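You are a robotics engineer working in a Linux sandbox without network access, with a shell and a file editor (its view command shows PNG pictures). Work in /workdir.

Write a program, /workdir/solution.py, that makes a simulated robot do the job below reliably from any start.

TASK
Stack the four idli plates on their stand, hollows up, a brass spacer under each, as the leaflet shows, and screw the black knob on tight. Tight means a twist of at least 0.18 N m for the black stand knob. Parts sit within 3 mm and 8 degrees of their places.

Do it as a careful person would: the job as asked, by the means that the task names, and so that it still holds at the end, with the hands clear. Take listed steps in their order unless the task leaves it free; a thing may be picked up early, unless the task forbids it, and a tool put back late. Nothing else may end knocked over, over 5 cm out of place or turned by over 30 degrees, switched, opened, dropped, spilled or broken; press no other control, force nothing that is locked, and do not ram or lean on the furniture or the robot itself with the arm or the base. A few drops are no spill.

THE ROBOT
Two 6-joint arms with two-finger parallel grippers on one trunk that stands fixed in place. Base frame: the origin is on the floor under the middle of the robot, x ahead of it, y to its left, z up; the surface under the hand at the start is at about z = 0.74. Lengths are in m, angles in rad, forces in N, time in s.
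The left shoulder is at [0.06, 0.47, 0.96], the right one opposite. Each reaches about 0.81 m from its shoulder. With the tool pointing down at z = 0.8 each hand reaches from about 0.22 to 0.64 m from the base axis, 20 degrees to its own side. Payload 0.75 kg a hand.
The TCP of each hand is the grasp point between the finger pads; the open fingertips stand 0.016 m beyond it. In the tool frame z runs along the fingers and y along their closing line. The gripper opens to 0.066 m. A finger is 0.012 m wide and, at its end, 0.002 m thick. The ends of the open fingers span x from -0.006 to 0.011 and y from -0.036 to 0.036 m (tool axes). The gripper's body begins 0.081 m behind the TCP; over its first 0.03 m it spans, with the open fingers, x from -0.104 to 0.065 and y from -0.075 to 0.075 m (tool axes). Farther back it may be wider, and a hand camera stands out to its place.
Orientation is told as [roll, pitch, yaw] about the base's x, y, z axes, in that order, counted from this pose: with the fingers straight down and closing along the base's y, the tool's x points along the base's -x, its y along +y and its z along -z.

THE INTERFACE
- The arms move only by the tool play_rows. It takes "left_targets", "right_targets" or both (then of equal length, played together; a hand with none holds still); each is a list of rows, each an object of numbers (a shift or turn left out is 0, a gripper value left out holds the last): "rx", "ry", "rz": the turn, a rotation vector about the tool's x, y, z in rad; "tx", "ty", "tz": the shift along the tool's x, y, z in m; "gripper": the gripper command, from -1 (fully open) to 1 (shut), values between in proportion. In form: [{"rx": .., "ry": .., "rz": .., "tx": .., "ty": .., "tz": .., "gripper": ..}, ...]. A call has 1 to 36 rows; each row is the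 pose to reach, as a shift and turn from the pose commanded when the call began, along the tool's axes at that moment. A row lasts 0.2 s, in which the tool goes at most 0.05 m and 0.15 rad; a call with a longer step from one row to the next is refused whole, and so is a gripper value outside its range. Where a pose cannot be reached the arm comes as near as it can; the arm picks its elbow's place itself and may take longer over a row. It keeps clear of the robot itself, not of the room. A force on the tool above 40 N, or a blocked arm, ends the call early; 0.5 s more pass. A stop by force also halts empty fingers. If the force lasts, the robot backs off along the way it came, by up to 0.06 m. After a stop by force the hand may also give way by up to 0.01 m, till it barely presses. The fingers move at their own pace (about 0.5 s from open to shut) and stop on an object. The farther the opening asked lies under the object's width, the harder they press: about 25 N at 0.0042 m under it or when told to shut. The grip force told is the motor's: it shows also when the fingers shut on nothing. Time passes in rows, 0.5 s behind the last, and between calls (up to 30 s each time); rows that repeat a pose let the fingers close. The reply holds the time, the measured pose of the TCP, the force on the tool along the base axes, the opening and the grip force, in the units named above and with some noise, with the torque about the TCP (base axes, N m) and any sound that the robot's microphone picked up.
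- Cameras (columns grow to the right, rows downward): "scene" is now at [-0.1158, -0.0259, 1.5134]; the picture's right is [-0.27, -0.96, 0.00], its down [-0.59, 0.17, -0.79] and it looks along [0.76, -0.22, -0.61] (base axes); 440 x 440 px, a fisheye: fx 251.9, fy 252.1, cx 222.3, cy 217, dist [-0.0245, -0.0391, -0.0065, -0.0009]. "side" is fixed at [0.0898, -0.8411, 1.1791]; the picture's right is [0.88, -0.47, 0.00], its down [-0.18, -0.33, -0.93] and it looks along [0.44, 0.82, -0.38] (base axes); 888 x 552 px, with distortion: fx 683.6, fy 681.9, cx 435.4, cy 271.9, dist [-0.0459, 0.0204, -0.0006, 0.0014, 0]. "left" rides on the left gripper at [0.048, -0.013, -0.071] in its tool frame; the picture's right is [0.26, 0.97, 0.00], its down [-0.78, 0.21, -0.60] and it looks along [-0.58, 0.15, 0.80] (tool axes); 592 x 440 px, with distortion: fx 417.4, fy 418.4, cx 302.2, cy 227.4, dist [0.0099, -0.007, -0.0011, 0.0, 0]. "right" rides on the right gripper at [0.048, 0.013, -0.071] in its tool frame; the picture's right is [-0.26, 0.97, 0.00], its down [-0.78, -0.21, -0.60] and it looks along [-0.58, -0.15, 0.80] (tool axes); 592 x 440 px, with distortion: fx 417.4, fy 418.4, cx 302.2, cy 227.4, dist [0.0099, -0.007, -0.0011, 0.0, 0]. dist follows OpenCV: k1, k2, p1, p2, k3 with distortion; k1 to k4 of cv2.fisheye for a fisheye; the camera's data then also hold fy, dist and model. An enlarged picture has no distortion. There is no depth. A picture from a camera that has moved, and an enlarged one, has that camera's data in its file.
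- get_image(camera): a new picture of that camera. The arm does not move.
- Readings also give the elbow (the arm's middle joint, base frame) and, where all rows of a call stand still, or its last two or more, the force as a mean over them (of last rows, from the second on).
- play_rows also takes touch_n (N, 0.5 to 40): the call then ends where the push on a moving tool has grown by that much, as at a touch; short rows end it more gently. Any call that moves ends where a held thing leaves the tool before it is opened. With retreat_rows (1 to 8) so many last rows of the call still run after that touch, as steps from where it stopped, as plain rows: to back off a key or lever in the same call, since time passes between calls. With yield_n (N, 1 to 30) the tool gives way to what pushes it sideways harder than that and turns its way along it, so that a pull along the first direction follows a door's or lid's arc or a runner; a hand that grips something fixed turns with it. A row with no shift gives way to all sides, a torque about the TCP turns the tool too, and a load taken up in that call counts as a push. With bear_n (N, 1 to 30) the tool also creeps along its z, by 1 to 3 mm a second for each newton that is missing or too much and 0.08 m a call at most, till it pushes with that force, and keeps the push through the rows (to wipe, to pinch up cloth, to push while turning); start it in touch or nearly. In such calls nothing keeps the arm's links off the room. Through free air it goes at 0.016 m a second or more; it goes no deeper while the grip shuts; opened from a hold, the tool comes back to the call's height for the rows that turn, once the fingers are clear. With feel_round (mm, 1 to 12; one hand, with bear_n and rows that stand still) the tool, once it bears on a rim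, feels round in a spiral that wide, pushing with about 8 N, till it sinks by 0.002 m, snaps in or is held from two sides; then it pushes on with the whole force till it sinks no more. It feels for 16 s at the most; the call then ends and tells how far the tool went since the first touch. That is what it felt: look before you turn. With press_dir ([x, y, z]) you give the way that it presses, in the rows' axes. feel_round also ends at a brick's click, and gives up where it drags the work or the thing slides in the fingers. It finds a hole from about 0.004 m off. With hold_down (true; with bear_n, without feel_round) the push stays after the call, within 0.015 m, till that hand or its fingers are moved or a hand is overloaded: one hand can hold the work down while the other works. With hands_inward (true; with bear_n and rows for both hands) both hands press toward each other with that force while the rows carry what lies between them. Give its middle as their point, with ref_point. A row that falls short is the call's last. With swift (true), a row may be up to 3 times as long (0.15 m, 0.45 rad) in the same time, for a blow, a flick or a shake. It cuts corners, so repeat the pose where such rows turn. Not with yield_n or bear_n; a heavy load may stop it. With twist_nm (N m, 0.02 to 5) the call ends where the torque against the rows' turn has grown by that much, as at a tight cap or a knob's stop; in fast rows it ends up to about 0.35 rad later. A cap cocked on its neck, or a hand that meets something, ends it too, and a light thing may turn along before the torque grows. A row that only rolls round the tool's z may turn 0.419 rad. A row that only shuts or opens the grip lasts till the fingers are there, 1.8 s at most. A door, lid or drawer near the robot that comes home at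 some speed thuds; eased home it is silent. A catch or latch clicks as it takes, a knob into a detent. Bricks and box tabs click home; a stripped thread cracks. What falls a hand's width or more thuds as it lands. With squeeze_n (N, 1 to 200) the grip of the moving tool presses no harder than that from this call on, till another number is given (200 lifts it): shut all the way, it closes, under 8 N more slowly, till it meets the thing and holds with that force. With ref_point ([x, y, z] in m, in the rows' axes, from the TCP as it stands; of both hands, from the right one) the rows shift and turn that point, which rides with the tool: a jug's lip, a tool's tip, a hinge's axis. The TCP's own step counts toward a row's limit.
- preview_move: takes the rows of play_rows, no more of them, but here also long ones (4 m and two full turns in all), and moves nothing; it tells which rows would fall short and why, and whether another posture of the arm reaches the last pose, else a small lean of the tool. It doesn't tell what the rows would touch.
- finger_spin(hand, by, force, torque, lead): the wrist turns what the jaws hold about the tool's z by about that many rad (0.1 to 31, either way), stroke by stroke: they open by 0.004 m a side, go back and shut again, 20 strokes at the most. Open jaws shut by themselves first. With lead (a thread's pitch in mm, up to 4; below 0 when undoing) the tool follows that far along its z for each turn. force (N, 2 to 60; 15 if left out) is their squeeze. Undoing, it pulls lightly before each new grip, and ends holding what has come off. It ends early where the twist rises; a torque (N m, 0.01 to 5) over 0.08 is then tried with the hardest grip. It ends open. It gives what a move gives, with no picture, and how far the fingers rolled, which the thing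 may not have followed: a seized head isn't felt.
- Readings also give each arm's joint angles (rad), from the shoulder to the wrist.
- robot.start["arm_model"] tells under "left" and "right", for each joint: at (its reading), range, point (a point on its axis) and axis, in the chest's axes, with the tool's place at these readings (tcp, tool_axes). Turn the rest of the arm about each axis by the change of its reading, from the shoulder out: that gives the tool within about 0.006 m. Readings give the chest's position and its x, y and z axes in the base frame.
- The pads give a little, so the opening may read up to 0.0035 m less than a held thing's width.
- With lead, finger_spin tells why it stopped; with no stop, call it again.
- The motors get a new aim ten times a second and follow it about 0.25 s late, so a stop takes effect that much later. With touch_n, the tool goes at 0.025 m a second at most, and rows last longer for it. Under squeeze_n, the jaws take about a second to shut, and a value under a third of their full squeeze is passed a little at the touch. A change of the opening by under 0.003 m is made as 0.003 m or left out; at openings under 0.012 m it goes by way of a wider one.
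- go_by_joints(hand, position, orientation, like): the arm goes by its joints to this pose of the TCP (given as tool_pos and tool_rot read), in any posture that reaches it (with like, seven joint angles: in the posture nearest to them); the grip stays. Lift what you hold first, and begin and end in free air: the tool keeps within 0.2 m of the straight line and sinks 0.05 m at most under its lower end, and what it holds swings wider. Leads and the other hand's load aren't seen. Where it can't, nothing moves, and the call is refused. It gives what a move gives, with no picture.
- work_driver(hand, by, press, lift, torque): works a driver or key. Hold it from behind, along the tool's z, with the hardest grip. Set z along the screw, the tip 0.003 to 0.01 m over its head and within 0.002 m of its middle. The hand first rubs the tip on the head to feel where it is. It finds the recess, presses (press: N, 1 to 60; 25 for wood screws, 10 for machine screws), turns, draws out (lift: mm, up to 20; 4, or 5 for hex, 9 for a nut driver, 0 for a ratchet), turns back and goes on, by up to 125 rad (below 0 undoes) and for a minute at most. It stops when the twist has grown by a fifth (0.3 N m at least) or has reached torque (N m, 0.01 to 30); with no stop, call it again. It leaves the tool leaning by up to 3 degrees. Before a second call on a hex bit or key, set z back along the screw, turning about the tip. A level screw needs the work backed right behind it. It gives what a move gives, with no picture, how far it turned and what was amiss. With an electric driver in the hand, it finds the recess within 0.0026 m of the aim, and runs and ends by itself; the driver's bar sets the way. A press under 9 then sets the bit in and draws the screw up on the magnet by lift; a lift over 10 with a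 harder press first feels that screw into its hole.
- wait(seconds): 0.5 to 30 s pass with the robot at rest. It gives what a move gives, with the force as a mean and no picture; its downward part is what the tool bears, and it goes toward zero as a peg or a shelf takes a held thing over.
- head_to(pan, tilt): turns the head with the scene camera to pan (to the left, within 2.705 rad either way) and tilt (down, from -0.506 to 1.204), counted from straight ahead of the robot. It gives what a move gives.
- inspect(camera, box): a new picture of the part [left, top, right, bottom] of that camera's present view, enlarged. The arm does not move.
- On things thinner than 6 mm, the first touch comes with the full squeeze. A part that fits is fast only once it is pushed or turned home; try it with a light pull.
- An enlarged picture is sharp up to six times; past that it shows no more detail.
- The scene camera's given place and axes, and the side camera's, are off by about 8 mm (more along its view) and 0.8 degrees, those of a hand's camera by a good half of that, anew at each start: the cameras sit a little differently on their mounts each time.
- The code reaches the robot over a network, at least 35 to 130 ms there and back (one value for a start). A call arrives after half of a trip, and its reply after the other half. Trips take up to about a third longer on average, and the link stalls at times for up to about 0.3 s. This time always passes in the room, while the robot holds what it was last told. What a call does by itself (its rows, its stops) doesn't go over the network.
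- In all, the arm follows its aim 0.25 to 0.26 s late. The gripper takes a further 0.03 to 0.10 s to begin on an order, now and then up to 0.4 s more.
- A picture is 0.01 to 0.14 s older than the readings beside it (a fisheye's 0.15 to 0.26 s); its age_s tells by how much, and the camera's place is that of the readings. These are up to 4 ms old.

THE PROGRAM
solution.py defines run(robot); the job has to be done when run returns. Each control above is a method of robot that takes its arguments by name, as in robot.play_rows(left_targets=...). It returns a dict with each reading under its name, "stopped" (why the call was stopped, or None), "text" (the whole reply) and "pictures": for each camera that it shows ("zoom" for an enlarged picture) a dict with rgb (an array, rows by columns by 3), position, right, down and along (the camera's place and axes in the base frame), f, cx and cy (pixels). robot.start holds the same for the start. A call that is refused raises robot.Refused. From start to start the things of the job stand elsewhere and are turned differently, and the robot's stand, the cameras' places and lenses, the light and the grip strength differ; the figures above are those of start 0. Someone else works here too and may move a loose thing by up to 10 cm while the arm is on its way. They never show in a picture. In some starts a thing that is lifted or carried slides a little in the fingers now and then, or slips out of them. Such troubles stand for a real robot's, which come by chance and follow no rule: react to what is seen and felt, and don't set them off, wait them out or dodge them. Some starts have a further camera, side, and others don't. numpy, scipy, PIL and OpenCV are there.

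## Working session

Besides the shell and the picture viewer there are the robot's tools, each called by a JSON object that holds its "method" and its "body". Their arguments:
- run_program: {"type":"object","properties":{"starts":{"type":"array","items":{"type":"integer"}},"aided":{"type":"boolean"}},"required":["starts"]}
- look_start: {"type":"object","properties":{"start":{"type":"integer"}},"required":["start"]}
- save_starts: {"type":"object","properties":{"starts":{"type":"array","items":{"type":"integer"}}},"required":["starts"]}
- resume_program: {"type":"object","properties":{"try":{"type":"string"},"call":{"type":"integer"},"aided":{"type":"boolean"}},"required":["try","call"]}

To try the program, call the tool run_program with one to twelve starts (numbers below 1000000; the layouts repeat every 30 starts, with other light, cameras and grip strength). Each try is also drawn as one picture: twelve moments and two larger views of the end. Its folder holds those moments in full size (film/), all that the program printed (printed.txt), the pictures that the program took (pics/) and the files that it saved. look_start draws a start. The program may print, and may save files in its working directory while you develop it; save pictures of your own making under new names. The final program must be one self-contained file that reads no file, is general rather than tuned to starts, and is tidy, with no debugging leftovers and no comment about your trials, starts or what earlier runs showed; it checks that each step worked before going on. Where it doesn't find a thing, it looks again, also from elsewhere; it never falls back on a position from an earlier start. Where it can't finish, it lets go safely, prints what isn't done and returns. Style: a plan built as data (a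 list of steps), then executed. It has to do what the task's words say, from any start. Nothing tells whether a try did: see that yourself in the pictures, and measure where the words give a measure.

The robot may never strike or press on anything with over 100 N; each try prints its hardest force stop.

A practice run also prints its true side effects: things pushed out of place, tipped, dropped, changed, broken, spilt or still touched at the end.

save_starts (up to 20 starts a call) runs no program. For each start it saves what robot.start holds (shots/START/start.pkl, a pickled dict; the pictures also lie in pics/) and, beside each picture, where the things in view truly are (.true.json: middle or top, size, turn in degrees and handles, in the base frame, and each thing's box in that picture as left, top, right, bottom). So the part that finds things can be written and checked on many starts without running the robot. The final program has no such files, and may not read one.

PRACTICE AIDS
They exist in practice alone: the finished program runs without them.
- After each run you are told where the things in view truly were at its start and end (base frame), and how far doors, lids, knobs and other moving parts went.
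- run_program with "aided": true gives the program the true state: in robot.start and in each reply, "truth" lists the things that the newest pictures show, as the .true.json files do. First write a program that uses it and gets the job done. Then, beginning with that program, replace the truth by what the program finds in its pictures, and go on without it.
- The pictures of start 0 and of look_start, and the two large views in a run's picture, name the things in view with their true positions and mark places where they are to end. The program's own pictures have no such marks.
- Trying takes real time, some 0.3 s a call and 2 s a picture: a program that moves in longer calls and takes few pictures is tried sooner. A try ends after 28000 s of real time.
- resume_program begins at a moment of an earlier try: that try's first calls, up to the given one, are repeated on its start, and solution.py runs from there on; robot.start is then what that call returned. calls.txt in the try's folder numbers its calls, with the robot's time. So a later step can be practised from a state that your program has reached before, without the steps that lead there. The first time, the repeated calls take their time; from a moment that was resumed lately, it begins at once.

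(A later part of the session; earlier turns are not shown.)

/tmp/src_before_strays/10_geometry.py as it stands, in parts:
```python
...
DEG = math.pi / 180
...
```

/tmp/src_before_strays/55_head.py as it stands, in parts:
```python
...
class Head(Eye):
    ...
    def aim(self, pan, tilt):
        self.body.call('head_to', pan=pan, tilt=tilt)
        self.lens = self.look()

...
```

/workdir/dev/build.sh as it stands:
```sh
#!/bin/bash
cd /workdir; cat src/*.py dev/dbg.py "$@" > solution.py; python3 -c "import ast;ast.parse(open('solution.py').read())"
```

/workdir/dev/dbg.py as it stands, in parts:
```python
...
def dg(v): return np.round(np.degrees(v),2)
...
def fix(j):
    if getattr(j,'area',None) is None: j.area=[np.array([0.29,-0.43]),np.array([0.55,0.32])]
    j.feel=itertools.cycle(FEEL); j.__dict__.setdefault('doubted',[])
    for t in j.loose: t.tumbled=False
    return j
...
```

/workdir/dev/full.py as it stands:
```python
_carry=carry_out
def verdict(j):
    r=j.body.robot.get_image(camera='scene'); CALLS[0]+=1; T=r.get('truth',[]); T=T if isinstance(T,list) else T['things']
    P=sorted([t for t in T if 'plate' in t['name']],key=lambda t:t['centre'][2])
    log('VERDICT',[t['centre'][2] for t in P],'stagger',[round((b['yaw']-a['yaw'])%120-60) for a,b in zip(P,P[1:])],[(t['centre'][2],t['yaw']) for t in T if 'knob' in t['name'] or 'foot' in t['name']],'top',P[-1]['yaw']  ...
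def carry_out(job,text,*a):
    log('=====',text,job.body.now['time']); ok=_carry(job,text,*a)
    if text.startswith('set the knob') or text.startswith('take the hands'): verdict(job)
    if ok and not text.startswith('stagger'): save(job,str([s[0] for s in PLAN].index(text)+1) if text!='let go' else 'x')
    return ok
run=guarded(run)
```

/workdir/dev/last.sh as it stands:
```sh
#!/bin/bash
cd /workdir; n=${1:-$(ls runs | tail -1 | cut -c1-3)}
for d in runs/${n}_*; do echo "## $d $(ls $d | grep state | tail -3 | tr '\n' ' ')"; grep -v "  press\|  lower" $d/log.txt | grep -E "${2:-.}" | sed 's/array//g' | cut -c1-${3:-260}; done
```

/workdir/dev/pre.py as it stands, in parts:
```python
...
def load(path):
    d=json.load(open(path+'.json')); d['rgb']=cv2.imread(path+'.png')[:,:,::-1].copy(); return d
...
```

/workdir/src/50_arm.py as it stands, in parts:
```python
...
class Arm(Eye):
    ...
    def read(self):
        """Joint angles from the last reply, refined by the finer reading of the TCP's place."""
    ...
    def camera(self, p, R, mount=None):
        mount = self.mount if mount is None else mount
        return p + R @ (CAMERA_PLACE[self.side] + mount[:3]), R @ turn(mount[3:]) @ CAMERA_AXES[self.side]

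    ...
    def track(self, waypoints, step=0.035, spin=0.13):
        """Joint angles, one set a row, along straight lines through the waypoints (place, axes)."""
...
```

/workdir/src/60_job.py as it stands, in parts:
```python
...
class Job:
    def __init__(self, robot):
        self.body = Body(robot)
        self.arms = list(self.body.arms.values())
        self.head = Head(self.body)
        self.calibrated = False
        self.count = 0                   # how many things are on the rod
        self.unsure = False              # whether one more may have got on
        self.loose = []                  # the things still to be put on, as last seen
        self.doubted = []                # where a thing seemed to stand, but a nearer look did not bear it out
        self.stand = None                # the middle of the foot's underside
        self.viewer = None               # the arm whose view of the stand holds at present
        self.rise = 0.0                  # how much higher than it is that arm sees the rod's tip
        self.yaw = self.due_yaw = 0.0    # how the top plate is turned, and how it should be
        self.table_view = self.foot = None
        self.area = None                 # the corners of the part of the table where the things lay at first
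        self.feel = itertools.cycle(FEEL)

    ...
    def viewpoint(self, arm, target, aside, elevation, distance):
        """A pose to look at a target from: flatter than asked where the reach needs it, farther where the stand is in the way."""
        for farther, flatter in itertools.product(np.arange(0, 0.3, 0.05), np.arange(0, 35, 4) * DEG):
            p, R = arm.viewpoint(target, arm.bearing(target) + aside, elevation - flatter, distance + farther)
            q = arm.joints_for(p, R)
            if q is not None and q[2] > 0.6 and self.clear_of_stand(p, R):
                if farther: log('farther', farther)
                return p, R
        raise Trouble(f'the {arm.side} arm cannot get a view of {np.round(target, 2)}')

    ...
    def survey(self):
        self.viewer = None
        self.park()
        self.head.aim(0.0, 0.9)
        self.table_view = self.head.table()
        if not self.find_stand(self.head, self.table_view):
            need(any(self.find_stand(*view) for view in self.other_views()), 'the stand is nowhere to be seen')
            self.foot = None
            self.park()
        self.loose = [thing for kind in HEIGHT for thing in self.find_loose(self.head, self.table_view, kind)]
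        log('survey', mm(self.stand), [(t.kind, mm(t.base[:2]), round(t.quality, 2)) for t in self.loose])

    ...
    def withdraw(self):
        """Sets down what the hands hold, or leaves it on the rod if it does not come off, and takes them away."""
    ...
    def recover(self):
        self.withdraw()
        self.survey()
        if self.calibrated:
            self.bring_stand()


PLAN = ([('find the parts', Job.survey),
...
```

```bash
cd /workdir; python3 - <<'EOF'
p='src/60_job.py'; s=open(p).read()
def rep(a,b):
    global s
    assert s.count(a)==1,a
    s=s.replace(a,b)
rep('''        """A pose to look at a target from: flatter than asked where the reach needs it, farther where the stand is in the way."""
        for farther, flatter in itertools.product(np.arange(0, 0.3, 0.05), np.arange(0, 35, 4) * DEG):
''','''        """A pose to look at a target from: flatter or steeper than asked where the reach needs it, and
        farther where the stand is in the way."""
        for farther, flatter in itertools.product(np.arange(0, 0.3, 0.05), np.r_[0:35:4, -8, -16, -24] * DEG):
''')
rep("        self.head.aim(0.0, 0.9)\n","        self.head.aim(self.pan, 0.9)\n")
rep("        self.calibrated = False\n","        self.calibrated = False\n        self.pan = 0.0                   # where the head looks from\n")
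rep('''        self.withdraw()
        self.survey()
        if self.calibrated:
''','''        self.withdraw()
        if not self.calibrated:
            self.pan = -0.15 if self.pan > 0 else self.pan + 0.15
        self.survey()
        if self.calibrated:
''')
open(p,'w').write(s)
EOF
sed -i "s/j.feel=itertools.cycle(FEEL);/j.feel=itertools.cycle(FEEL); j.__dict__.setdefault('pan',0.0); j.__dict__.setdefault('rise',0.0);/" dev/dbg.py
python3 - <<'EOF'
exec(open('/workdir/dev/pre.py').read())
import pickle
st=pickle.load(open(sorted(glob.glob('/workdir/shots/*/start.pkl'))[0],'rb'))
class R: start=st
j=Job(R); 
for el,d in ((32,0.24),(56,0.26),(50,0.22),(40,0.32)):
  print(el)
  for x in np.arange(0.22,0.66,0.04):
    row=''
    for y in np.arange(0.0,0.6,0.04):
        arm=j.arms[0]; t=np.array([x,y,0.756])
        try:
            p,Rr=j.viewpoint(arm,t,0,el*DEG,d); e=dg(math.asin(-arm.camera(p,Rr)[1][2,2]))
            try: arm.track([(p,Rr)]); row+=f'{e:4.0f}/{np.linalg.norm(arm.camera(p,Rr)[0]-t)*100:2.0f}'
            except Trouble: row+='   trk '
        except Trouble: row+='   --  '
    print(f'{x:.2f}',row)
EOF
```

```text
32
0.22   32/24  32/24  32/24  32/24  32/24  32/24  32/24  40/24  40/24  48/24  48/24  48/24  48/24  48/24  48/24
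0.26   32/24  32/24  32/24  32/24  32/24  32/24  32/24  32/24  40/24  40/24  40/24  40/24  40/24  40/24  40/24
0.30   32/24  32/24  32/24  32/24  32/24  32/24  32/24  32/24  32/24  40/24  40/24  40/24  40/24  40/24  40/24
0.34   32/24  32/24  32/24  32/24  32/24  32/24  32/24  32/24  32/24  32/24  32/24  32/24  32/24  32/24  32/24
0.38   32/24  32/24  32/24  32/24  32/24  32/24  32/24  32/24  32/24  32/24  32/24  32/24  32/24  32/24  32/24
0.42   32/24  32/24  32/24  32/24  32/24  32/24  32/24  32/24  32/24  32/24  32/24  32/24  32/24  32/24  32/24
0.46   32/24  32/24  32/24  32/24  32/24  32/24  32/24  32/24  32/24  32/24  32/24  32/24  32/24  32/24  32/24
0.50   32/24  32/24  32/24  32/24  32/24  32/24  32/24  32/24  32/24  32/24  32/24  32/24  32/24  32/24  32/24
0.54   32/24  32/24  32/24  32/24  32/24  32/24  32/24  32/24  32/24  32/24  32/24  32/24  32/24  32/24  32/24
0.58   32/24  32/24  32/24  32/24  32/24  32/24  32/24  32/24  32/24  32/24  32/24  32/24  32/24  32/24  32/24
0.62   32/24  32/24  32/24  32/24  32/24  32/24  32/24  32/24  32/24  32/24  32/24  32/24  32/24  32/24  32/24
0.66   32/24  32/24  32/24  32/24  32/24  32/24  32/24  32/24  32/24  32/24  32/24  32/24  32/24  32/24  32/24
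56
0.22   56/26  56/26  56/26  56/26  56/26  56/26  56/26  56/26  56/26  56/26  56/26  56/26  56/26  56/26  56/26
0.26   56/26  56/26  56/26  56/26  56/26  56/26  56/26  56/26  56/26  56/26  56/26  56/26  56/26  56/26  56/26
0.30   56/26  56/26  56/26  56/26  56/26  56/26  56/26  56/26  56/26  56/26  56/26  56/26  56/26  56/26  56/26
0.34   56/26  56/26  56/26  56/26  56/26  56/26  56/26  56/26  56/26  56/26  56/26  56/26  56/26  56/26  56/26
0.38   56/26  56/26  56/26  56/26  56/26  56/26  56/26  56/26  56/26  56/26  56/26  56/26  56/26  56/26  56/26
0.42   56/26  56/26  56/26  56/26  56/26  56/26  56/26  56/26  56/26  56/26  56/26  56/26  56/26  56/26  56/26
0.46   56/26  56/26  56/26  56/26  56/26  56/26  56/26  56/26  56/26  56/26  56/26  56/26  56/26  56/26  56/26
0.50   56/26  56/26  56/26  56/26  56/26  56/26  56/26  56/26  56/26  56/26  56/26  56/26  56/26  56/26  56/26
0.54   52/26  56/26  56/26  56/26  56/26  56/26  56/26  56/26  56/26  56/26  56/26  56/26  56/26  56/26  56/26
0.58   48/26  52/26  56/26  56/26  56/26  56/26  56/26  56/26  56/26  56/26  56/26  56/26  56/26  56/26  56/26
0.62   44/26  48/26  52/26  56/26  56/26  56/26  56/26  56/26  56/26  56/26  56/26  56/26  56/26  56/26  56/26
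0.66   40/26  44/26  48/26  48/26  52/26  56/26  56/26  56/26  56/26  56/26  56/26  56/26  56/26  56/26  56/26
50
0.22   50/22  50/22  50/22  50/22  50/22  50/22  50/22  50/22  50/22  50/22  50/22  50/22  50/22  50/22  50/22
0.26   50/22  50/22  50/22  50/22  50/22  50/22  50/22  50/22  50/22  50/22  50/22  50/22  50/22  50/22  50/22
0.30   50/22  50/22  50/22  50/22  50/22  50/22  50/22  50/22  50/22  50/22  50/22  50/22  50/22  50/22  50/22
0.34   50/22  50/22  50/22  50/22  50/22  50/22  50/22  50/22  50/22  50/22  50/22  50/22  50/22  50/22  50/22
0.38   50/22  50/22  50/22  50/22  50/22  50/22  50/22  50/22  50/22  50/22  50/22  50/22  50/22  50/22  50/22
0.42   50/22  50/22  50/22  50/22  50/22  50/22  50/22  50/22  50/22  50/22  50/22  50/22  50/22  50/22  50/22
0.46   50/22  50/22  50/22  50/22  50/22  50/22  50/22  50/22  50/22  50/22  50/22  50/22  50/22  50/22  50/22
0.50   50/22  50/22  50/22  50/22  50/22  50/22  50/22  50/22  50/22  50/22  50/22  50/22  50/22  50/22  50/22
0.54   50/22  50/22  50/22  50/22  50/22  50/22  50/22  50/22  50/22  50/22  50/22  50/22  50/22  50/22  50/22
0.58   46/22  50/22  50/22  50/22  50/22  50/22  50/22  50/22  50/22  50/22  50/22  50/22  50/22  50/22  50/22
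0.62   38/22  46/22  50/22  50/22  50/22  50/22  50/22  50/22  50/22  50/22  50/22  50/22  50/22  50/22  50/22
0.66   34/22  38/22  42/22  46/22  50/22  50/22  50/22  50/22  50/22  50/22  50/22  50/22  50/22  50/22  50/22
40
0.22   40/32  40/32  40/32  40/32  40/32  40/32  40/32  40/32  40/32  48/32  48/32  56/32  56/32  48/32  48/32
0.26   40/32  40/32  40/32  40/32  40/32  40/32  40/32  40/32  40/32  40/32  40/32   trk   48/32   trk   40/32
0.30   40/32  40/32  40/32  40/32  40/32  40/32  40/32  40/32  40/32  40/32  40/32  40/32  40/32  40/32  40/32
0.34   40/32  40/32  40/32  40/32  40/32  40/32  40/32  40/32  40/32  40/32  40/32  40/32  40/32  40/32  40/32
0.38   40/32  40/32  40/32  40/32  40/32  40/32  40/32  40/32  40/32  40/32  40/32  40/32  40/32  40/32  40/32
0.42   40/32  40/32  40/32  40/32  40/32  40/32  40/32  40/32  40/32  40/32  40/32  40/32  40/32  40/32  40/32
0.46   40/32  40/32  40/32  40/32  40/32  40/32  40/32  40/32  40/32  40/32  40/32  40/32  40/32  40/32  40/32
0.50   40/32  40/32  40/32  40/32  40/32  40/32  40/32  40/32  40/32  40/32  40/32  40/32  40/32  40/32  40/32
0.54   40/32  40/32  40/32  40/32  40/32  40/32  40/32  40/32  40/32  40/32  40/32  40/32  40/32  40/32  40/32
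0.58   40/32  40/32  40/32  40/32  40/32  40/32  40/32  40/32  40/32  40/32  40/32  40/32  40/32  40/32  40/32
0.62   40/32  40/32  40/32  40/32  40/32  40/32  40/32  40/32  40/32  40/32  40/32  40/32  40/32  40/32  40/32
0.66   40/32  40/32  40/32  40/32  40/32  40/32  40/32  40/32  40/32  40/32  40/32  40/32  40/32  40/32  40/32
```

```bash
cd /workdir; dev/build.sh dev/full.py
```

```text
(no output)
```

{"method": "run_program", "body": {"starts": [60,63,68,46,73,76,77,78,79,90,91,92], "aided": true}}

```text
start 60: the program ran to its end; ended at 686 s after 523 calls; force stops 0; side effects: none; picture: runs/051_start60/film.png
truly, at the start (base frame, m): idli stand foot middle [0.461, 0.003, 0.83], turned 43.0 degrees; brass spacer middle [0.402, 0.192, 0.751], turned -91.0 degrees; idli plate middle [0.443, 0.329, 0.755], turned -91.0 degrees; brass spacer middle [0.389, -0.234, 0.751], turned -92.0 degrees; idli plate middle [0.423, -0.373, 0.755], turned -67.0 degrees; brass spacer middle [0.462, 0.192, 0.751], turned -91.0 degrees; idli plate middle [0.636, 0.313, 0.755], turned -178.0 degrees; brass spacer middle [0.436, -0.224, 0.751], turned 87.0 degrees; idli plate middle [0.6, -0.308, 0.755], turned -17.0 degrees; black stand knob middle [0.575, -0.446, 0.758], turned 173.0 degrees; green drying tray middle [0.528, 0.285, 0.746], turned -91.0 degrees; orange drying tray middle [0.51, -0.334, 0.746], turned -92.0 degrees
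truly, at the end (base frame, m): idli stand foot middle [0.372, -0.056, 0.83], turned 10.0 degrees; brass spacer middle [0.371, -0.056, 0.839], turned -111.0 degrees; idli plate middle [0.372, -0.057, 0.858], turned -145.0 degrees; brass spacer middle [0.372, -0.056, 0.763], turned -70.0 degrees; idli plate middle [0.371, -0.056, 0.782], turned -24.0 degrees; brass spacer middle [0.371, -0.057, 0.877], turned -118.0 degrees; idli plate middle [0.372, -0.057, 0.896], turned 155.0 degrees; brass spacer middle [0.372, -0.056, 0.801], turned 86.0 degrees; idli plate middle [0.372, -0.056, 0.82], turned 35.0 degrees; black stand knob middle [0.372, -0.056, 0.922], turned -107.0 degrees; orange drying tray middle [0.51, -0.334, 0.746], turned -92.0 degrees; green drying tray middle [0.528, 0.285, 0.746], turned -91.0 degrees
The knob is tight: the wrist read 0.38 N m.
Done.

start 63: the program ran to its end; ended at 729 s after 605 calls; force stops 0; side effects: none; picture: runs/051_start63/film.png
truly, at the start (base frame, m): idli stand foot middle [0.425, 0.085, 0.83], turned 127.0 degrees; brass spacer middle [0.31, 0.305, 0.751], turned -89.0 degrees; idli plate middle [0.347, 0.442, 0.755], turned -89.0 degrees; brass spacer middle [0.295, -0.125, 0.751], turned -90.0 degrees; idli plate middle [0.334, -0.262, 0.755], turned -65.0 degrees; brass spacer middle [0.37, 0.306, 0.751], turned -89.0 degrees; idli plate middle [0.543, 0.433, 0.755], turned 107.0 degrees; brass spacer middle [0.344, -0.115, 0.751], turned 61.0 degrees; idli plate middle [0.508, -0.19, 0.755], turned -15.0 degrees; black stand knob middle [0.49, -0.375, 0.754], turned -170.0 degrees; orange drying tray middle [0.42, -0.22, 0.746], turned -90.0 degrees; green drying tray middle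 [0.433, 0.402, 0.746], turned -89.0 degrees; idli stand leaflet middle [0.73, 0.08, 0.873], turned -90.0 degrees
truly, at the end (base frame, m): idli stand foot middle [0.301, -0.009, 0.83], turned 33.0 degrees; brass spacer middle [0.3, -0.01, 0.839], turned -162.0 degrees; idli plate middle [0.3, -0.009, 0.858], turned 24.0 degrees; brass spacer middle [0.301, -0.01, 0.763], turned -140.0 degrees; idli plate middle [0.301, -0.009, 0.782], turned -96.0 degrees; brass spacer middle [0.301, -0.009, 0.877], turned -175.0 degrees; idli plate middle [0.301, -0.009, 0.896], turned -37.0 degrees; brass spacer middle [0.3, -0.009, 0.801], turned -57.0 degrees; idli plate middle [0.301, -0.009, 0.82], turned -36.0 degrees; black stand knob middle [0.301, -0.009, 0.922], turned -146.0 degrees; green drying tray middle [0.433, 0.402, 0.746], turned -89.0 degrees; orange drying tray middle [0.42, -0.22, 0.746], turned -90.0 degrees; yellow napkin middle [0.611, -0.509, 0.746], its own corners [[0.537, -0.508, 0.741], [0.434, -0.604, 0.742], [0.621, -0.447, 0.742], [0.805, -0.443, 0.749]], 54% lying open
Trouble in the step "bring the stand within reach": the rod's tip is not where it should be
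The knob is tight: the wrist read 0.43 N m.
Done.

start 68: the program did not end by itself; ended at 362 s after 357 calls; force stops 0; side effects: none; picture: runs/051_start68/film.png
truly, at the start (base frame, m): idli stand foot middle [0.465, -0.01, 0.83], turned 145.0 degrees; brass spacer middle [0.288, 0.204, 0.751], turned -93.0 degrees; idli plate middle [0.334, 0.339, 0.755], turned -93.0 degrees; brass spacer middle [0.295, -0.225, 0.751], turned -90.0 degrees; idli plate middle [0.334, -0.362, 0.755], turned -65.0 degrees; brass spacer middle [0.348, 0.201, 0.751], turned -93.0 degrees; idli plate middle [0.525, 0.235, 0.756], turned 4.0 degrees; brass spacer middle [0.355, -0.225, 0.751], turned -90.0 degrees; idli plate middle [0.508, -0.29, 0.755], turned -15.0 degrees; black stand knob middle [0.475, -0.418, 0.758], turned -90.0 degrees; green drying tray middle [0.418, 0.292, 0.746], turned -93.0 degrees; orange drying tray middle [0.42, -0.32, 0.746], turned -90.0 degrees; idli stand leaflet middle [0.729, 0.042, 0.873], turned -89.0 degrees
truly, at the end (base frame, m): idli stand foot middle [0.377, -0.051, 0.83], turned 147.0 degrees; brass spacer middle [0.377, -0.051, 0.839], turned -33.0 degrees; idli plate middle [0.351, 0.171, 0.755], turned -175.0 degrees; brass spacer middle [0.376, -0.051, 0.763], turned -32.0 degrees; idli plate middle [0.377, -0.051, 0.782], turned 17.0 degrees; brass spacer middle [0.248, 0.231, 0.751], turned -70.0 degrees; idli plate middle [0.525, 0.235, 0.756], turned 4.0 degrees; brass spacer middle [0.376, -0.051, 0.801], turned -36.0 degrees; idli plate middle [0.377, -0.052, 0.82], turned -42.0 degrees; black stand knob middle [0.475, -0.418, 0.758], turned -90.0 degrees; orange drying tray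 middle [0.42, -0.32, 0.746], turned -90.0 degrees; green drying tray middle [0.418, 0.292, 0.746], turned -93.0 degrees; yellow napkin middle [0.611, -0.609, 0.746], its own corners [[0.537, -0.608, 0.741], [0.434, -0.704, 0.742], [0.621, -0.547, 0.742], [0.805, -0.543, 0.749]], 54% lying open
Trouble in the step "put spacer 3 on the rod": stopped in row 5 (left hand): the held thing left the tool; the commanded pose is now the measured one
Trouble in the step "put plate 3 on the rod": stopped in row 16 (left hand): the held thing left the tool; the commanded pose is now the measured one

start 46: the program ran to its end; ended at 677 s after 575 calls; force stops 0; side effects: none; picture: runs/051_start46/film.png
truly, at the start (base frame, m): idli stand foot middle [0.489, 0.042, 0.83], turned -9.0 degrees; brass spacer middle [0.281, 0.218, 0.751], turned -93.0 degrees; idli plate middle [0.327, 0.353, 0.755], turned -93.0 degrees; brass spacer middle [0.295, -0.225, 0.751], turned -90.0 degrees; idli plate middle [0.334, -0.362, 0.755], turned -65.0 degrees; brass spacer middle [0.341, 0.215, 0.751], turned -93.0 degrees; idli plate middle [0.497, 0.272, 0.755], turned -43.0 degrees; brass spacer middle [0.355, -0.225, 0.751], turned -90.0 degrees; idli plate middle [0.508, -0.29, 0.755], turned -15.0 degrees; black stand knob middle [0.475, -0.418, 0.758], turned -90.0 degrees; green drying tray middle [0.411, 0.306, 0.746], turned -93.0 degrees; orange drying tray middle [0.42, -0.32, 0.746], turned -90.0 degrees; idli stand leaflet middle [0.729, -0.036, 0.873], turned -91.0 degrees
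truly, at the end (base frame, m): idli stand foot middle [0.34, -0.04, 0.83], turned 61.0 degrees; brass spacer middle [0.341, -0.04, 0.839], turned 15.0 degrees; idli plate middle [0.34, -0.04, 0.858], turned -31.0 degrees; brass spacer middle [0.34, -0.041, 0.763], turned 42.0 degrees; idli plate middle [0.34, -0.04, 0.782], turned 90.0 degrees; brass spacer middle [0.34, -0.04, 0.877], turned -9.0 degrees; idli plate middle [0.34, -0.04, 0.896], turned 29.0 degrees; brass spacer middle [0.34, -0.04, 0.801], turned 47.0 degrees; idli plate middle [0.34, -0.041, 0.82], turned 30.0 degrees; black stand knob middle [0.34, -0.04, 0.922], turned 93.0 degrees; orange drying tray middle [0.42, -0.32, 0.746], turned -90.0 degrees; green drying tray middle [0.411, 0.306, 0.746], turned -93.0 degrees; yellow napkin middle [0.611, -0.61, 0.746], its own corners [[0.536, -0.608, 0.741], [0.434, -0.704, 0.742], [0.621, -0.548, 0.742], [0.805, -0.543, 0.749]], 54% lying open
Trouble in the step "bring the stand within reach": the rod's tip is not where it should be
The knob is tight: the wrist read 0.41 N m.
Done.

start 73: the program ran to its end; ended at 534 s after 511 calls; force stops 0; side effects: none; picture: runs/051_start73/film.png
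truly, at the start (base frame, m): idli stand foot middle [0.393, -0.025, 0.83], turned -77.0 degrees; brass spacer middle [0.284, 0.205, 0.751], turned -98.0 degrees; idli plate middle [0.343, 0.335, 0.755], turned -98.0 degrees; brass spacer middle [0.295, -0.225, 0.751], turned -90.0 degrees; idli plate middle [0.334, -0.362, 0.755], turned -65.0 degrees; brass spacer middle [0.344, 0.196, 0.751], turned -98.0 degrees; idli plate middle [0.505, 0.239, 0.755], turned -48.0 degrees; brass spacer middle [0.355, -0.225, 0.751], turned -90.0 degrees; idli plate middle [0.508, -0.29, 0.755], turned -15.0 degrees; black stand knob middle [0.489, -0.493, 0.754], turned -85.0 degrees; green drying tray middle [0.422, 0.281, 0.746], turned -98.0 degrees; orange drying tray middle [0.42, -0.32, 0.746], turned -90.0 degrees
truly, at the end (base frame, m): idli stand foot middle [0.378, -0.044, 0.83], turned -78.0 degrees; brass spacer middle [0.378, -0.043, 0.839], turned -57.0 degrees; idli plate middle [0.377, -0.043, 0.858], turned -98.0 degrees; brass spacer middle [0.377, -0.044, 0.763], turned -33.0 degrees; idli plate middle [0.377, -0.044, 0.782], turned 21.0 degrees; brass spacer middle [0.344, 0.196, 0.751], turned -98.0 degrees; idli plate middle [0.505, 0.239, 0.755], turned -48.0 degrees; brass spacer middle [0.378, -0.043, 0.801], turned -26.0 degrees; idli plate middle [0.378, -0.043, 0.82], turned -39.0 degrees; black stand knob middle [0.489, -0.493, 0.754], turned -85.0 degrees; orange drying tray middle [0.42, -0.32, 0.746], turned -90.0 degrees; green drying tray middle [0.422, 0.281, 0.746], turned -98.0 degrees; yellow napkin middle [0.611, -0.61, 0.746], its own corners [[0.536, -0.608, 0.741], [0.434, -0.704, 0.742], [0.621, -0.548, 0.742], [0.805, -0.543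, 0.749]], 54% lying open
Trouble in the step "put plate 1 on the rod": stopped in row 5 (right hand): the held thing left the tool; the commanded pose is now the measured one
Trouble in the step "put plate 2 on the rod": stopped in row 5 (right hand): the held thing left the tool; the commanded pose is now the measured one
Trouble in the step "put plate 3 on the rod": stopped in row 1 (left hand): the held thing left the tool; the commanded pose is now the measured one
Trouble in the step "put plate 3 on the rod": the stand is not as it was
Trouble in the step "put plate 3 on the rod": the stand is not as it was
Trouble in the step "put plate 3 on the rod": the stand is not as it was
Trouble in the step "put plate 3 on the rod": the stand is not as it was
Not done: put plate 3 on the rod; stagger plate 3; put spacer 4 on the rod; put plate 4 on the rod; stagger plate 4; set the knob on the rod; screw the knob tight; take the hands clear

start 76: the program ran to its end; ended at 918 s after 808 calls; force stops 0; side effects: none; picture: runs/051_start76/film.png
truly, at the start (base frame, m): idli stand foot middle [0.489, 0.042, 0.83], turned -9.0 degrees; brass spacer middle [0.281, 0.218, 0.751], turned -93.0 degrees; idli plate middle [0.327, 0.353, 0.755], turned -93.0 degrees; brass spacer middle [0.295, -0.225, 0.751], turned -90.0 degrees; idli plate middle [0.334, -0.362, 0.755], turned -65.0 degrees; brass spacer middle [0.341, 0.215, 0.751], turned -93.0 degrees; idli plate middle [0.497, 0.272, 0.755], turned -43.0 degrees; brass spacer middle [0.355, -0.225, 0.751], turned -90.0 degrees; idli plate middle [0.508, -0.29, 0.755], turned -15.0 degrees; black stand knob middle [0.475, -0.418, 0.758], turned -90.0 degrees; green drying tray middle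 [0.411, 0.306, 0.746], turned -93.0 degrees; orange drying tray middle [0.42, -0.32, 0.746], turned -90.0 degrees; idli stand leaflet middle [0.729, -0.036, 0.873], turned -91.0 degrees
truly, at the end (base frame, m): idli stand foot middle [0.36, -0.058, 0.83], turned 78.0 degrees; brass spacer middle [0.361, -0.058, 0.839], turned 36.0 degrees; idli plate middle [0.361, -0.058, 0.896], turned 45.0 degrees; brass spacer middle [0.36, -0.058, 0.763], turned 55.0 degrees; idli plate middle [0.36, -0.058, 0.782], turned 103.0 degrees; brass spacer middle [0.361, -0.058, 0.877], turned 2.0 degrees; idli plate middle [0.361, -0.058, 0.858], turned -17.0 degrees; brass spacer middle [0.36, -0.058, 0.801], turned 62.0 degrees; idli plate middle [0.361, -0.058, 0.82], turned 170.0 degrees; black stand knob middle [0.36, -0.058, 0.922], turned 111.0 degrees; orange drying tray middle [0.42, -0.32, 0.746], turned -90.0 degrees; green drying tray middle [0.411, 0.306, 0.746], turned -93.0 degrees; yellow napkin middle [0.611, -0.61, 0.746], its own corners [[0.536, -0.608, 0.741], [0.434, -0.704, 0.742], [0.621, -0.548, 0.742], [0.805, -0.543, 0.749]], 54% lying open
Trouble in the step "put plate 3 on the rod": stopped in row 32 (left hand): the held thing left the tool; the commanded pose is now the measured one
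Trouble in the step "put plate 4 on the rod": the plate is not before the fingers
Trouble in the step "put plate 4 on the rod": the plate is not before the fingers
Trouble in the step "put plate 4 on the rod": the plate is not before the fingers
The knob is tight: the wrist read 0.40 N m.
Done.

start 77: the program ran to its end; ended at 686 s after 555 calls; force stops 0; side effects: none; picture: runs/051_start77/film.png
truly, at the start (base frame, m): idli stand foot middle [0.462, 0.01, 0.83], turned 36.0 degrees; brass spacer middle [0.33, 0.191, 0.751], turned -90.0 degrees; idli plate middle [0.369, 0.328, 0.755], turned -90.0 degrees; brass spacer middle [0.345, -0.175, 0.751], turned -90.0 degrees; idli plate middle [0.384, -0.312, 0.755], turned -65.0 degrees; brass spacer middle [0.39, 0.191, 0.751], turned -90.0 degrees; idli plate middle [0.543, 0.256, 0.755], turned -40.0 degrees; brass spacer middle [0.405, -0.175, 0.751], turned -90.0 degrees; idli plate middle [0.558, -0.24, 0.755], turned -15.0 degrees; black stand knob middle [0.525, -0.368, 0.758], turned -90.0 degrees; orange drying tray middle [0.47, -0.27, 0.746], turned -90.0 degrees; green drying tray middle [0.455, 0.286, 0.746], turned -90.0 degrees; idli stand leaflet middle [0.783, -0.05, 0.873], turned -94.0 degrees
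truly, at the end (base frame, m): idli stand foot middle [0.326, -0.037, 0.83], turned 148.0 degrees; brass spacer middle [0.326, -0.037, 0.839], turned 46.0 degrees; idli plate middle [0.326, -0.037, 0.858], turned -123.0 degrees; brass spacer middle [0.326, -0.037, 0.763], turned 73.0 degrees; idli plate middle [0.325, -0.037, 0.782], turned 118.0 degrees; brass spacer middle [0.326, -0.037, 0.877], turned 40.0 degrees; idli plate middle [0.326, -0.037, 0.896], turned 57.0 degrees; brass spacer middle [0.326, -0.037, 0.801], turned 67.0 degrees; idli plate middle [0.326, -0.037, 0.82], turned 177.0 degrees; black stand knob middle [0.326, -0.037, 0.922], turned 131.0 degrees; green drying tray middle [0.454, 0.286, 0.746], turned -90.0 degrees; orange drying tray middle [0.47, -0.27, 0.746], turned -90.0 degrees
The knob is tight: the wrist read 0.41 N m.
Done.

start 78: the program ran to its end; ended at 705 s after 585 calls; force stops 0; side effects: none; picture: runs/051_start78/film.png
truly, at the start (base frame, m): idli stand foot middle [0.534, 0.015, 0.83], turned -57.0 degrees; brass spacer middle [0.33, 0.244, 0.751], turned -89.0 degrees; idli plate middle [0.367, 0.381, 0.755], turned -89.0 degrees; brass spacer middle [0.344, -0.164, 0.751], turned 31.0 degrees; idli plate middle [0.384, -0.312, 0.755], turned -65.0 degrees; brass spacer middle [0.39, 0.245, 0.751], turned -89.0 degrees; idli plate middle [0.542, 0.312, 0.755], turned -39.0 degrees; brass spacer middle [0.389, -0.178, 0.751], turned -15.0 degrees; idli plate middle [0.558, -0.24, 0.755], turned -15.0 degrees; black stand knob middle [0.529, -0.429, 0.754], turned 11.0 degrees; orange drying tray middle [0.47, -0.27, 0.746], turned -90.0 degrees; green drying tray middle [0.454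, 0.341, 0.746], turned -89.0 degrees
truly, at the end (base frame, m): idli stand foot middle [0.342, -0.034, 0.83], turned 156.0 degrees; brass spacer middle [0.341, -0.034, 0.839], turned 150.0 degrees; idli plate middle [0.341, -0.034, 0.858], turned -27.0 degrees; brass spacer middle [0.342, -0.034, 0.763], turned -70.0 degrees; idli plate middle [0.342, -0.034, 0.782], turned -146.0 degrees; brass spacer middle [0.342, -0.035, 0.877], turned 133.0 degrees; idli plate middle [0.342, -0.034, 0.896], turned 151.0 degrees; brass spacer middle [0.342, -0.035, 0.801], turned -115.0 degrees; idli plate middle [0.342, -0.035, 0.82], turned -86.0 degrees; black stand knob middle [0.342, -0.034, 0.922], turned -26.0 degrees; green drying tray middle [0.454, 0.341, 0.746], turned -89.0 degrees; orange drying tray middle [0.47, -0.27, 0.746], turned -90.0 degrees
Trouble in the step "put plate 2 on the rod": stopped in row 15 (right hand): the held thing left the tool; the commanded pose is now the measured one
The knob is tight: the wrist read 0.37 N m.
Done.

start 79: the program ran to its end; ended at 789 s after 675 calls; force stops 1, the hardest at 40 N; side effects: none; picture: runs/051_start79/film.png
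truly, at the start (base frame, m): idli stand foot middle [0.549, 0.011, 0.83], turned 74.0 degrees; brass spacer middle [0.331, 0.21, 0.751], turned -91.0 degrees; idli plate middle [0.372, 0.346, 0.755], turned -91.0 degrees; brass spacer middle [0.338, -0.158, 0.751], turned -88.0 degrees; idli plate middle [0.383, -0.293, 0.755], turned -63.0 degrees; brass spacer middle [0.391, 0.209, 0.751], turned -91.0 degrees; idli plate middle [0.545, 0.272, 0.755], turned -41.0 degrees; brass spacer middle [0.383, -0.159, 0.751], turned 48.0 degrees; idli plate middle [0.554, -0.214, 0.755], turned -13.0 degrees; black stand knob middle [0.526, -0.343, 0.758], turned -88.0 degrees; green drying tray middle [0.457, 0.303, 0.746], turned -91.0 degrees; orange drying tray middle [0.467, -0.248, 0.746], turned -88.0 degrees
truly, at the end (base frame, m): idli stand foot middle [0.33, -0.037, 0.83], turned 24.0 degrees; brass spacer middle [0.33, -0.037, 0.839], turned -111.0 degrees; idli plate middle [0.33, -0.037, 0.858], turned 72.0 degrees; brass spacer middle [0.329, -0.038, 0.763], turned -96.0 degrees; idli plate middle [0.33, -0.038, 0.782], turned -48.0 degrees; brass spacer middle [0.329, -0.037, 0.877], turned 153.0 degrees; idli plate middle [0.329, -0.037, 0.896], turned -109.0 degrees; brass spacer middle [0.33, -0.037, 0.801], turned 47.0 degrees; idli plate middle [0.329, -0.038, 0.82], turned 11.0 degrees; black stand knob middle [0.33, -0.037, 0.922], turned -35.0 degrees; green drying tray middle [0.457, 0.303, 0.746], turned -91.0 degrees; orange drying tray middle [0.467, -0.248, 0.746], turned -88.0 degrees
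Trouble in the step "bring the stand within reach": stopped in row 4 (left hand): the force on the tool passed its limit at 40 N (the readings are from after the stop); the commanded pose is now the measured one
Trouble in the step "put spacer 1 on the rod": the fingers did not close on the spacer
The knob is tight: the wrist read 0.39 N m.
Done.

start 90: the program ran to its end; ended at 795 s after 652 calls; force stops 0; side effects: none; picture: runs/051_start90/film.png
truly, at the start (base frame, m): idli stand foot middle [0.461, 0.003, 0.83], turned 43.0 degrees; brass spacer middle [0.402, 0.192, 0.751], turned -91.0 degrees; idli plate middle [0.443, 0.329, 0.755], turned -91.0 degrees; brass spacer middle [0.389, -0.234, 0.751], turned -92.0 degrees; idli plate middle [0.423, -0.373, 0.755], turned -67.0 degrees; brass spacer middle [0.462, 0.192, 0.751], turned -91.0 degrees; idli plate middle [0.636, 0.313, 0.755], turned -178.0 degrees; brass spacer middle [0.436, -0.224, 0.751], turned 87.0 degrees; idli plate middle [0.6, -0.308, 0.755], turned -17.0 degrees; black stand knob middle [0.575, -0.446, 0.758], turned 173.0 degrees; green drying tray middle [0.528, 0.285, 0.746], turned -91.0 degrees; orange drying tray middle [0.51, -0.334, 0.746], turned -92.0 degrees
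truly, at the end (base frame, m): idli stand foot middle [0.371, -0.06, 0.83], turned 148.0 degrees; brass spacer middle [0.371, -0.06, 0.839], turned 29.0 degrees; idli plate middle [0.372, -0.061, 0.858], turned -3.0 degrees; brass spacer middle [0.371, -0.06, 0.763], turned 72.0 degrees; idli plate middle [0.371, -0.06, 0.782], turned 117.0 degrees; brass spacer middle [0.372, -0.06, 0.877], turned 23.0 degrees; idli plate middle [0.372, -0.06, 0.896], turned -64.0 degrees; brass spacer middle [0.371, -0.06, 0.801], turned -118.0 degrees; idli plate middle [0.371, -0.06, 0.82], turned 177.0 degrees; black stand knob middle [0.371, -0.06, 0.922], turned 38.0 degrees; orange drying tray middle [0.51, -0.334, 0.746], turned -92.0 degrees; green drying tray middle [0.528, 0.285, 0.746], turned -91.0 degrees
Trouble in the step "bring the stand within reach": the rod's tip is not where it should be
Trouble in the step "bring the stand within reach": the rod's tip is not where it should be
Trouble in the step "bring the stand within reach": the rod's tip is not where it should be
The knob is tight: the wrist read 0.40 N m.
Done.

start 91: the program ran to its end; ended at 691 s after 572 calls; force stops 0; side effects: none; picture: runs/051_start91/film.png
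truly, at the start (base frame, m): idli stand foot middle [0.356, 0.02, 0.83], turned 163.0 degrees; brass spacer middle [0.301, 0.22, 0.751], turned -84.0 degrees; idli plate middle [0.327, 0.36, 0.755], turned -84.0 degrees; brass spacer middle [0.295, -0.225, 0.751], turned -90.0 degrees; idli plate middle [0.334, -0.362, 0.755], turned -65.0 degrees; brass spacer middle [0.361, 0.226, 0.751], turned -84.0 degrees; idli plate middle [0.507, 0.306, 0.755], turned -34.0 degrees; brass spacer middle [0.332, -0.22, 0.751], turned 58.0 degrees; idli plate middle [0.508, -0.29, 0.755], turned -15.0 degrees; black stand knob middle [0.489, -0.478, 0.754], turned -61.0 degrees; green drying tray middle [0.416, 0.327, 0.746], turned -84.0 degrees; orange drying tray middle [0.42, -0.32, 0.746], turned -90.0 degrees
truly, at the end (base frame, m): idli stand foot middle [0.326, -0.03, 0.83], turned 18.0 degrees; brass spacer middle [0.327, -0.031, 0.839], turned 166.0 degrees; idli plate middle [0.326, -0.031, 0.858], turned -4.0 degrees; brass spacer middle [0.326, -0.03, 0.763], turned -172.0 degrees; idli plate middle [0.326, -0.03, 0.782], turned -123.0 degrees; brass spacer middle [0.326, -0.031, 0.877], turned 159.0 degrees; idli plate middle [0.326, -0.031, 0.896], turned 176.0 degrees; brass spacer middle [0.326, -0.03, 0.801], turned -21.0 degrees; idli plate middle [0.327, -0.03, 0.82], turned 177.0 degrees; black stand knob middle [0.326, -0.03, 0.922], turned -81.0 degrees; green drying tray middle [0.416, 0.327, 0.746], turned -84.0 degrees; orange drying tray middle [0.42, -0.32, 0.746], turned -90.0 degrees; yellow napkin middle [0.611, -0.61, 0.746], its own corners [[0.536, -0.608, 0.741], [0.434, -0.704, 0.742], [0.621, -0.548, 0.742], [0.805, -0.543, 0.749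]], 54% lying open
Trouble in the step "put spacer 3 on the rod": the spacer is not before the fingers
The knob is tight: the wrist read 0.38 N m.
Done.

start 92: the program ran to its end; ended at 674 s after 551 calls; force stops 0; side effects: none; picture: runs/051_start92/film.png
truly, at the start (base frame, m): idli stand foot middle [0.358, 0.028, 0.83], turned 172.0 degrees; brass spacer middle [0.282, 0.197, 0.751], turned -91.0 degrees; idli plate middle [0.324, 0.334, 0.755], turned -91.0 degrees; brass spacer middle [0.374, -0.216, 0.751], turned -22.0 degrees; idli plate middle [0.332, -0.35, 0.755], turned -64.0 degrees; brass spacer middle [0.342, 0.196, 0.751], turned -91.0 degrees; idli plate middle [0.512, 0.252, 0.755], turned -5.0 degrees; brass spacer middle [0.332, -0.218, 0.751], turned -33.0 degrees; idli plate middle [0.505, -0.274, 0.755], turned -14.0 degrees; black stand knob middle [0.475, -0.403, 0.758], turned -89.0 degrees; green drying tray middle [0.409, 0.29, 0.746], turned -91.0 degrees; orange drying tray middle [0.417, -0.306, 0.746], turned -89.0 degrees; idli stand leaflet middle [0.732, -0.092, 0.873], turned -91.0 degrees
truly, at the end (base frame, m): idli stand foot middle [0.323, -0.019, 0.83], turned 52.0 degrees; brass spacer middle [0.324, -0.019, 0.839], turned -166.0 degrees; idli plate middle [0.323, -0.019, 0.858], turned 17.0 degrees; brass spacer middle [0.323, -0.019, 0.801], turned -85.0 degrees; idli plate middle [0.323, -0.019, 0.782], turned -102.0 degrees; brass spacer middle [0.323, -0.019, 0.877], turned 178.0 degrees; idli plate middle [0.323, -0.019, 0.896], turned -164.0 degrees; brass spacer middle [0.323, -0.019, 0.763], turned -84.0 degrees; idli plate middle [0.323, -0.02, 0.82], turned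 -43.0 degrees; black stand knob middle [0.323, -0.019, 0.922], turned -84.0 degrees; orange drying tray middle [0.417, -0.306, 0.746], turned -89.0 degrees; green drying tray middle [0.409, 0.29, 0.746], turned -91.0 degrees; yellow napkin middle [0.611, -0.609, 0.746], its own corners [[0.537, -0.608, 0.741], [0.434, -0.704, 0.742], [0.621, -0.547, 0.742], [0.805, -0.543, 0.749]], 54% lying open
The knob is tight: the wrist read 0.38 N m.
Done.
```

```bash
cd /workdir; dev/last.sh "" "TROU|VERD|Trace|STOPPED A force|STOPPED the arm" 200; tail -qn2 runs/051*/printed.txt
```

```text
## runs/051_start46 state_0475_17.pkl state_0573_18.pkl state_0575_19.pkl 
58 TROUBLE bring the stand within reach the rod's tip is not where it should be 
475 VERDICT [0.782, 0.82, 0.858, 0.896] stagger [1, -1, 1] [(0.83, -10.0), (0.927, 167.0)] top -39
575 VERDICT [0.782, 0.82, 0.858, 0.896] stagger [0, -1, 0] [(0.83, 61.0), (0.922, 93.0)] top 29
## runs/051_start60 state_0442_17.pkl state_0521_18.pkl state_0523_19.pkl 
442 VERDICT [0.782, 0.82, 0.858, 0.896] stagger [0, 0, 1] [(0.83, 44.0), (0.927, 70.0)] top -170
523 VERDICT [0.782, 0.82, 0.858, 0.896] stagger [-1, 0, 0] [(0.83, 10.0), (0.922, -107.0)] top 155
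## runs/051_start63 state_0526_17.pkl state_0603_18.pkl state_0605_19.pkl 
58 TROUBLE bring the stand within reach the rod's tip is not where it should be 
526 VERDICT [0.782, 0.82, 0.858, 0.896] stagger [0, 0, -1] [(0.83, 125.0), (0.927, 88.0)] top 56
605 VERDICT [0.782, 0.82, 0.858, 0.896] stagger [0, 0, -1] [(0.83, 33.0), (0.922, -146.0)] top -37
## runs/051_start68 state_0201_8.pkl state_0242_9.pkl state_0331_11.pkl 
263 TROUBLE put spacer 3 on the rod stopped in row 5 (left hand): the held thing left the tool; the commanded pose is now the measured one 
## runs/051_start73 state_0341_9.pkl state_0379_11.pkl state_0511_x.pkl 
159 TROUBLE put plate 1 on the rod stopped in row 5 (right hand): the held thing left the tool; the commanded pose is now the measured one 
280 TROUBLE put plate 2 on the rod stopped in row 5 (right hand): the held thing left the tool; the commanded pose is now the measured one 
410 TROUBLE put plate 3 on the rod stopped in row 1 (left hand): the held thing left the tool; the commanded pose is now the measured one 
435 TROUBLE put plate 3 on the rod the stand is not as it was 
460 TROUBLE put plate 3 on the rod the stand is not as it was 
485 TROUBLE put plate 3 on the rod the stand is not as it was 
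510 TROUBLE put plate 3 on the rod the stand is not as it was 
## runs/051_start76 state_0707_17.pkl state_0806_18.pkl state_0808_19.pkl 
361 TROUBLE put plate 3 on the rod stopped in row 32 (left hand): the held thing left the tool; the commanded pose is now the measured one 
518 TROUBLE put plate 4 on the rod the plate is not before the fingers 
558 TROUBLE put plate 4 on the rod the plate is not before the fingers 
597 TROUBLE put plate 4 on the rod the plate is not before the fingers 
707 VERDICT [0.782, 0.82, 0.858, 0.896] stagger [7, -6, 2] [(0.83, -9.0), (0.927, 163.0)] top -41
808 VERDICT [0.782, 0.82, 0.858, 0.896] stagger [7, -7, 2] [(0.83, 78.0), (0.922, 111.0)] top 45
## runs/051_start77 state_0456_17.pkl state_0553_18.pkl state_0555_19.pkl 
456 VERDICT [0.782, 0.82, 0.858, 0.896] stagger [0, 0, 0] [(0.83, 35.0), (0.927, 168.0)] top -54
555 VERDICT [0.782, 0.82, 0.858, 0.896] stagger [-1, 0, 0] [(0.83, 148.0), (0.922, 131.0)] top 57
## runs/051_start78 state_0500_17.pkl state_0583_18.pkl state_0585_19.pkl 
227 TROUBLE put plate 2 on the rod stopped in row 15 (right hand): the held thing left the tool; the commanded pose is now the measured one 
500 VERDICT [0.782, 0.82, 0.858, 0.896] stagger [0, 0, -2] [(0.83, -56.0), (0.927, -89.0)] top -59
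585 VERDICT [0.782, 0.82, 0.858, 0.896] stagger [0, -1, -2] [(0.83, 156.0), (0.922, -26.0)] top 151
## runs/051_start79 state_0582_17.pkl state_0673_18.pkl state_0675_19.pkl 
67 TROUBLE bring the stand within reach stopped in row 4 (left hand): the force on the tool passed its limit at 40 N (the readings are from after the stop); the commanded pose is now the measured one 
121 TROUBLE put spacer 1 on the rod the fingers did not close on the spacer 
582 VERDICT [0.782, 0.82, 0.858, 0.896] stagger [0, 1, -1] [(0.83, 77.0), (0.927, 162.0)] top -55
675 VERDICT [0.782, 0.82, 0.858, 0.896] stagger [-1, 1, -1] [(0.83, 24.0), (0.922, -35.0)] top -109
## runs/051_start90 state_0553_17.pkl state_0650_18.pkl state_0652_19.pkl 
58 TROUBLE bring the stand within reach the rod's tip is not where it should be 
82 TROUBLE bring the stand within reach the rod's tip is not where it should be 
106 TROUBLE bring the stand within reach the rod's tip is not where it should be 
553 VERDICT [0.782, 0.82, 0.858, 0.896] stagger [0, 0, -1] [(0.83, 40.0), (0.927, 70.0)] top -171
652 VERDICT [0.782, 0.82, 0.858, 0.896] stagger [0, 0, -1] [(0.83, 148.0), (0.922, 38.0)] top -64
## runs/051_start91 state_0491_17.pkl state_0570_18.pkl state_0572_19.pkl 
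243 TROUBLE put spacer 3 on the rod the spacer is not before the fingers 
491 VERDICT [0.782, 0.82, 0.858, 0.896] stagger [0, -1, 1] [(0.83, 162.0), (0.927, -152.0)] top -38
572 VERDICT [0.782, 0.82, 0.858, 0.896] stagger [0, -1, 0] [(0.83, 18.0), (0.922, -81.0)] top 176
## runs/051_start92 state_0471_17.pkl state_0549_18.pkl state_0551_19.pkl 
471 VERDICT [0.782, 0.82, 0.858, 0.896] stagger [0, 0, 0] [(0.83, 171.0), (0.927, 170.0)] top -40
551 VERDICT [0.782, 0.82, 0.858, 0.896] stagger [-1, 0, -1] [(0.83, 52.0), (0.922, -84.0)] top -164
The knob is tight: the wrist read 0.41 N m.
Done.
The knob is tight: the wrist read 0.38 N m.
Done.
The knob is tight: the wrist read 0.43 N m.
Done.
Trouble in the step "put spacer 3 on the rod": stopped in row 5 (left hand): the held thing left the tool; the commanded pose is now the measured one
Trouble in the step "put plate 3 on the rod": stopped in row 16 (left hand): the held thing left the tool; the commanded pose is now the measured one
Trouble in the step "put plate 3 on the rod": the stand is not as it was
Not done: put plate 3 on the rod; stagger plate 3; put spacer 4 on the rod; put plate 4 on the rod; stagger plate 4; set the knob on the rod; screw the knob tight; take the hands clear
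The knob is tight: the wrist read 0.40 N m.
Done.
The knob is tight: the wrist read 0.41 N m.
Done.
The knob is tight: the wrist read 0.37 N m.
Done.
The knob is tight: the wrist read 0.39 N m.
Done.
The knob is tight: the wrist read 0.40 N m.
Done.
The knob is tight: the wrist read 0.38 N m.
Done.
The knob is tight: the wrist read 0.38 N m.
Done.
```

```bash
cd /workdir; ls runs/051_start68; tail -12 runs/051_start68/calls.txt | cut -c1-250; cat runs/051_start68/printed.txt; ls runs/051_start68/pics | tail -8; free -g; df -h /workdir | tail -1
```

```text
calls.txt
film
film.png
log.txt
pics
printed.txt
solution.py
state_0017_1.pkl
state_0035_2.pkl
state_0052_3.pkl
state_0069_4.pkl
state_0114_5.pkl
state_0152_6.pkl
state_0201_8.pkl
state_0242_9.pkl
state_0331_11.pkl
346 350.9 s inspect
347 351.1 s get_image
348 355.5 s play_rows
349 356.7 s play_rows
350 359.7 s play_rows
351 360.4 s play_rows
352 361.5 s head_to
353 361.5 s get_image
354 361.6 s get_image
355 361.6 s inspect
356 361.7 s inspect
357 361.8 s inspect
Trouble in the step "put spacer 3 on the rod": stopped in row 5 (left hand): the held thing left the tool; the commanded pose is now the measured one
Trouble in the step "put plate 3 on the rod": stopped in row 16 (left hand): the held thing left the tool; the commanded pose is now the measured one
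390_scene.json
390_scene.png
391_zoom.json
391_zoom.png
392_zoom.json
392_zoom.png
393_zoom.json
393_zoom.png
               total        used        free      shared  buff/cache   available
Mem:               3           0           2           0           1           3
Swap:              0           0           0
/dev/vda        252G   16G   66G  19% /
```

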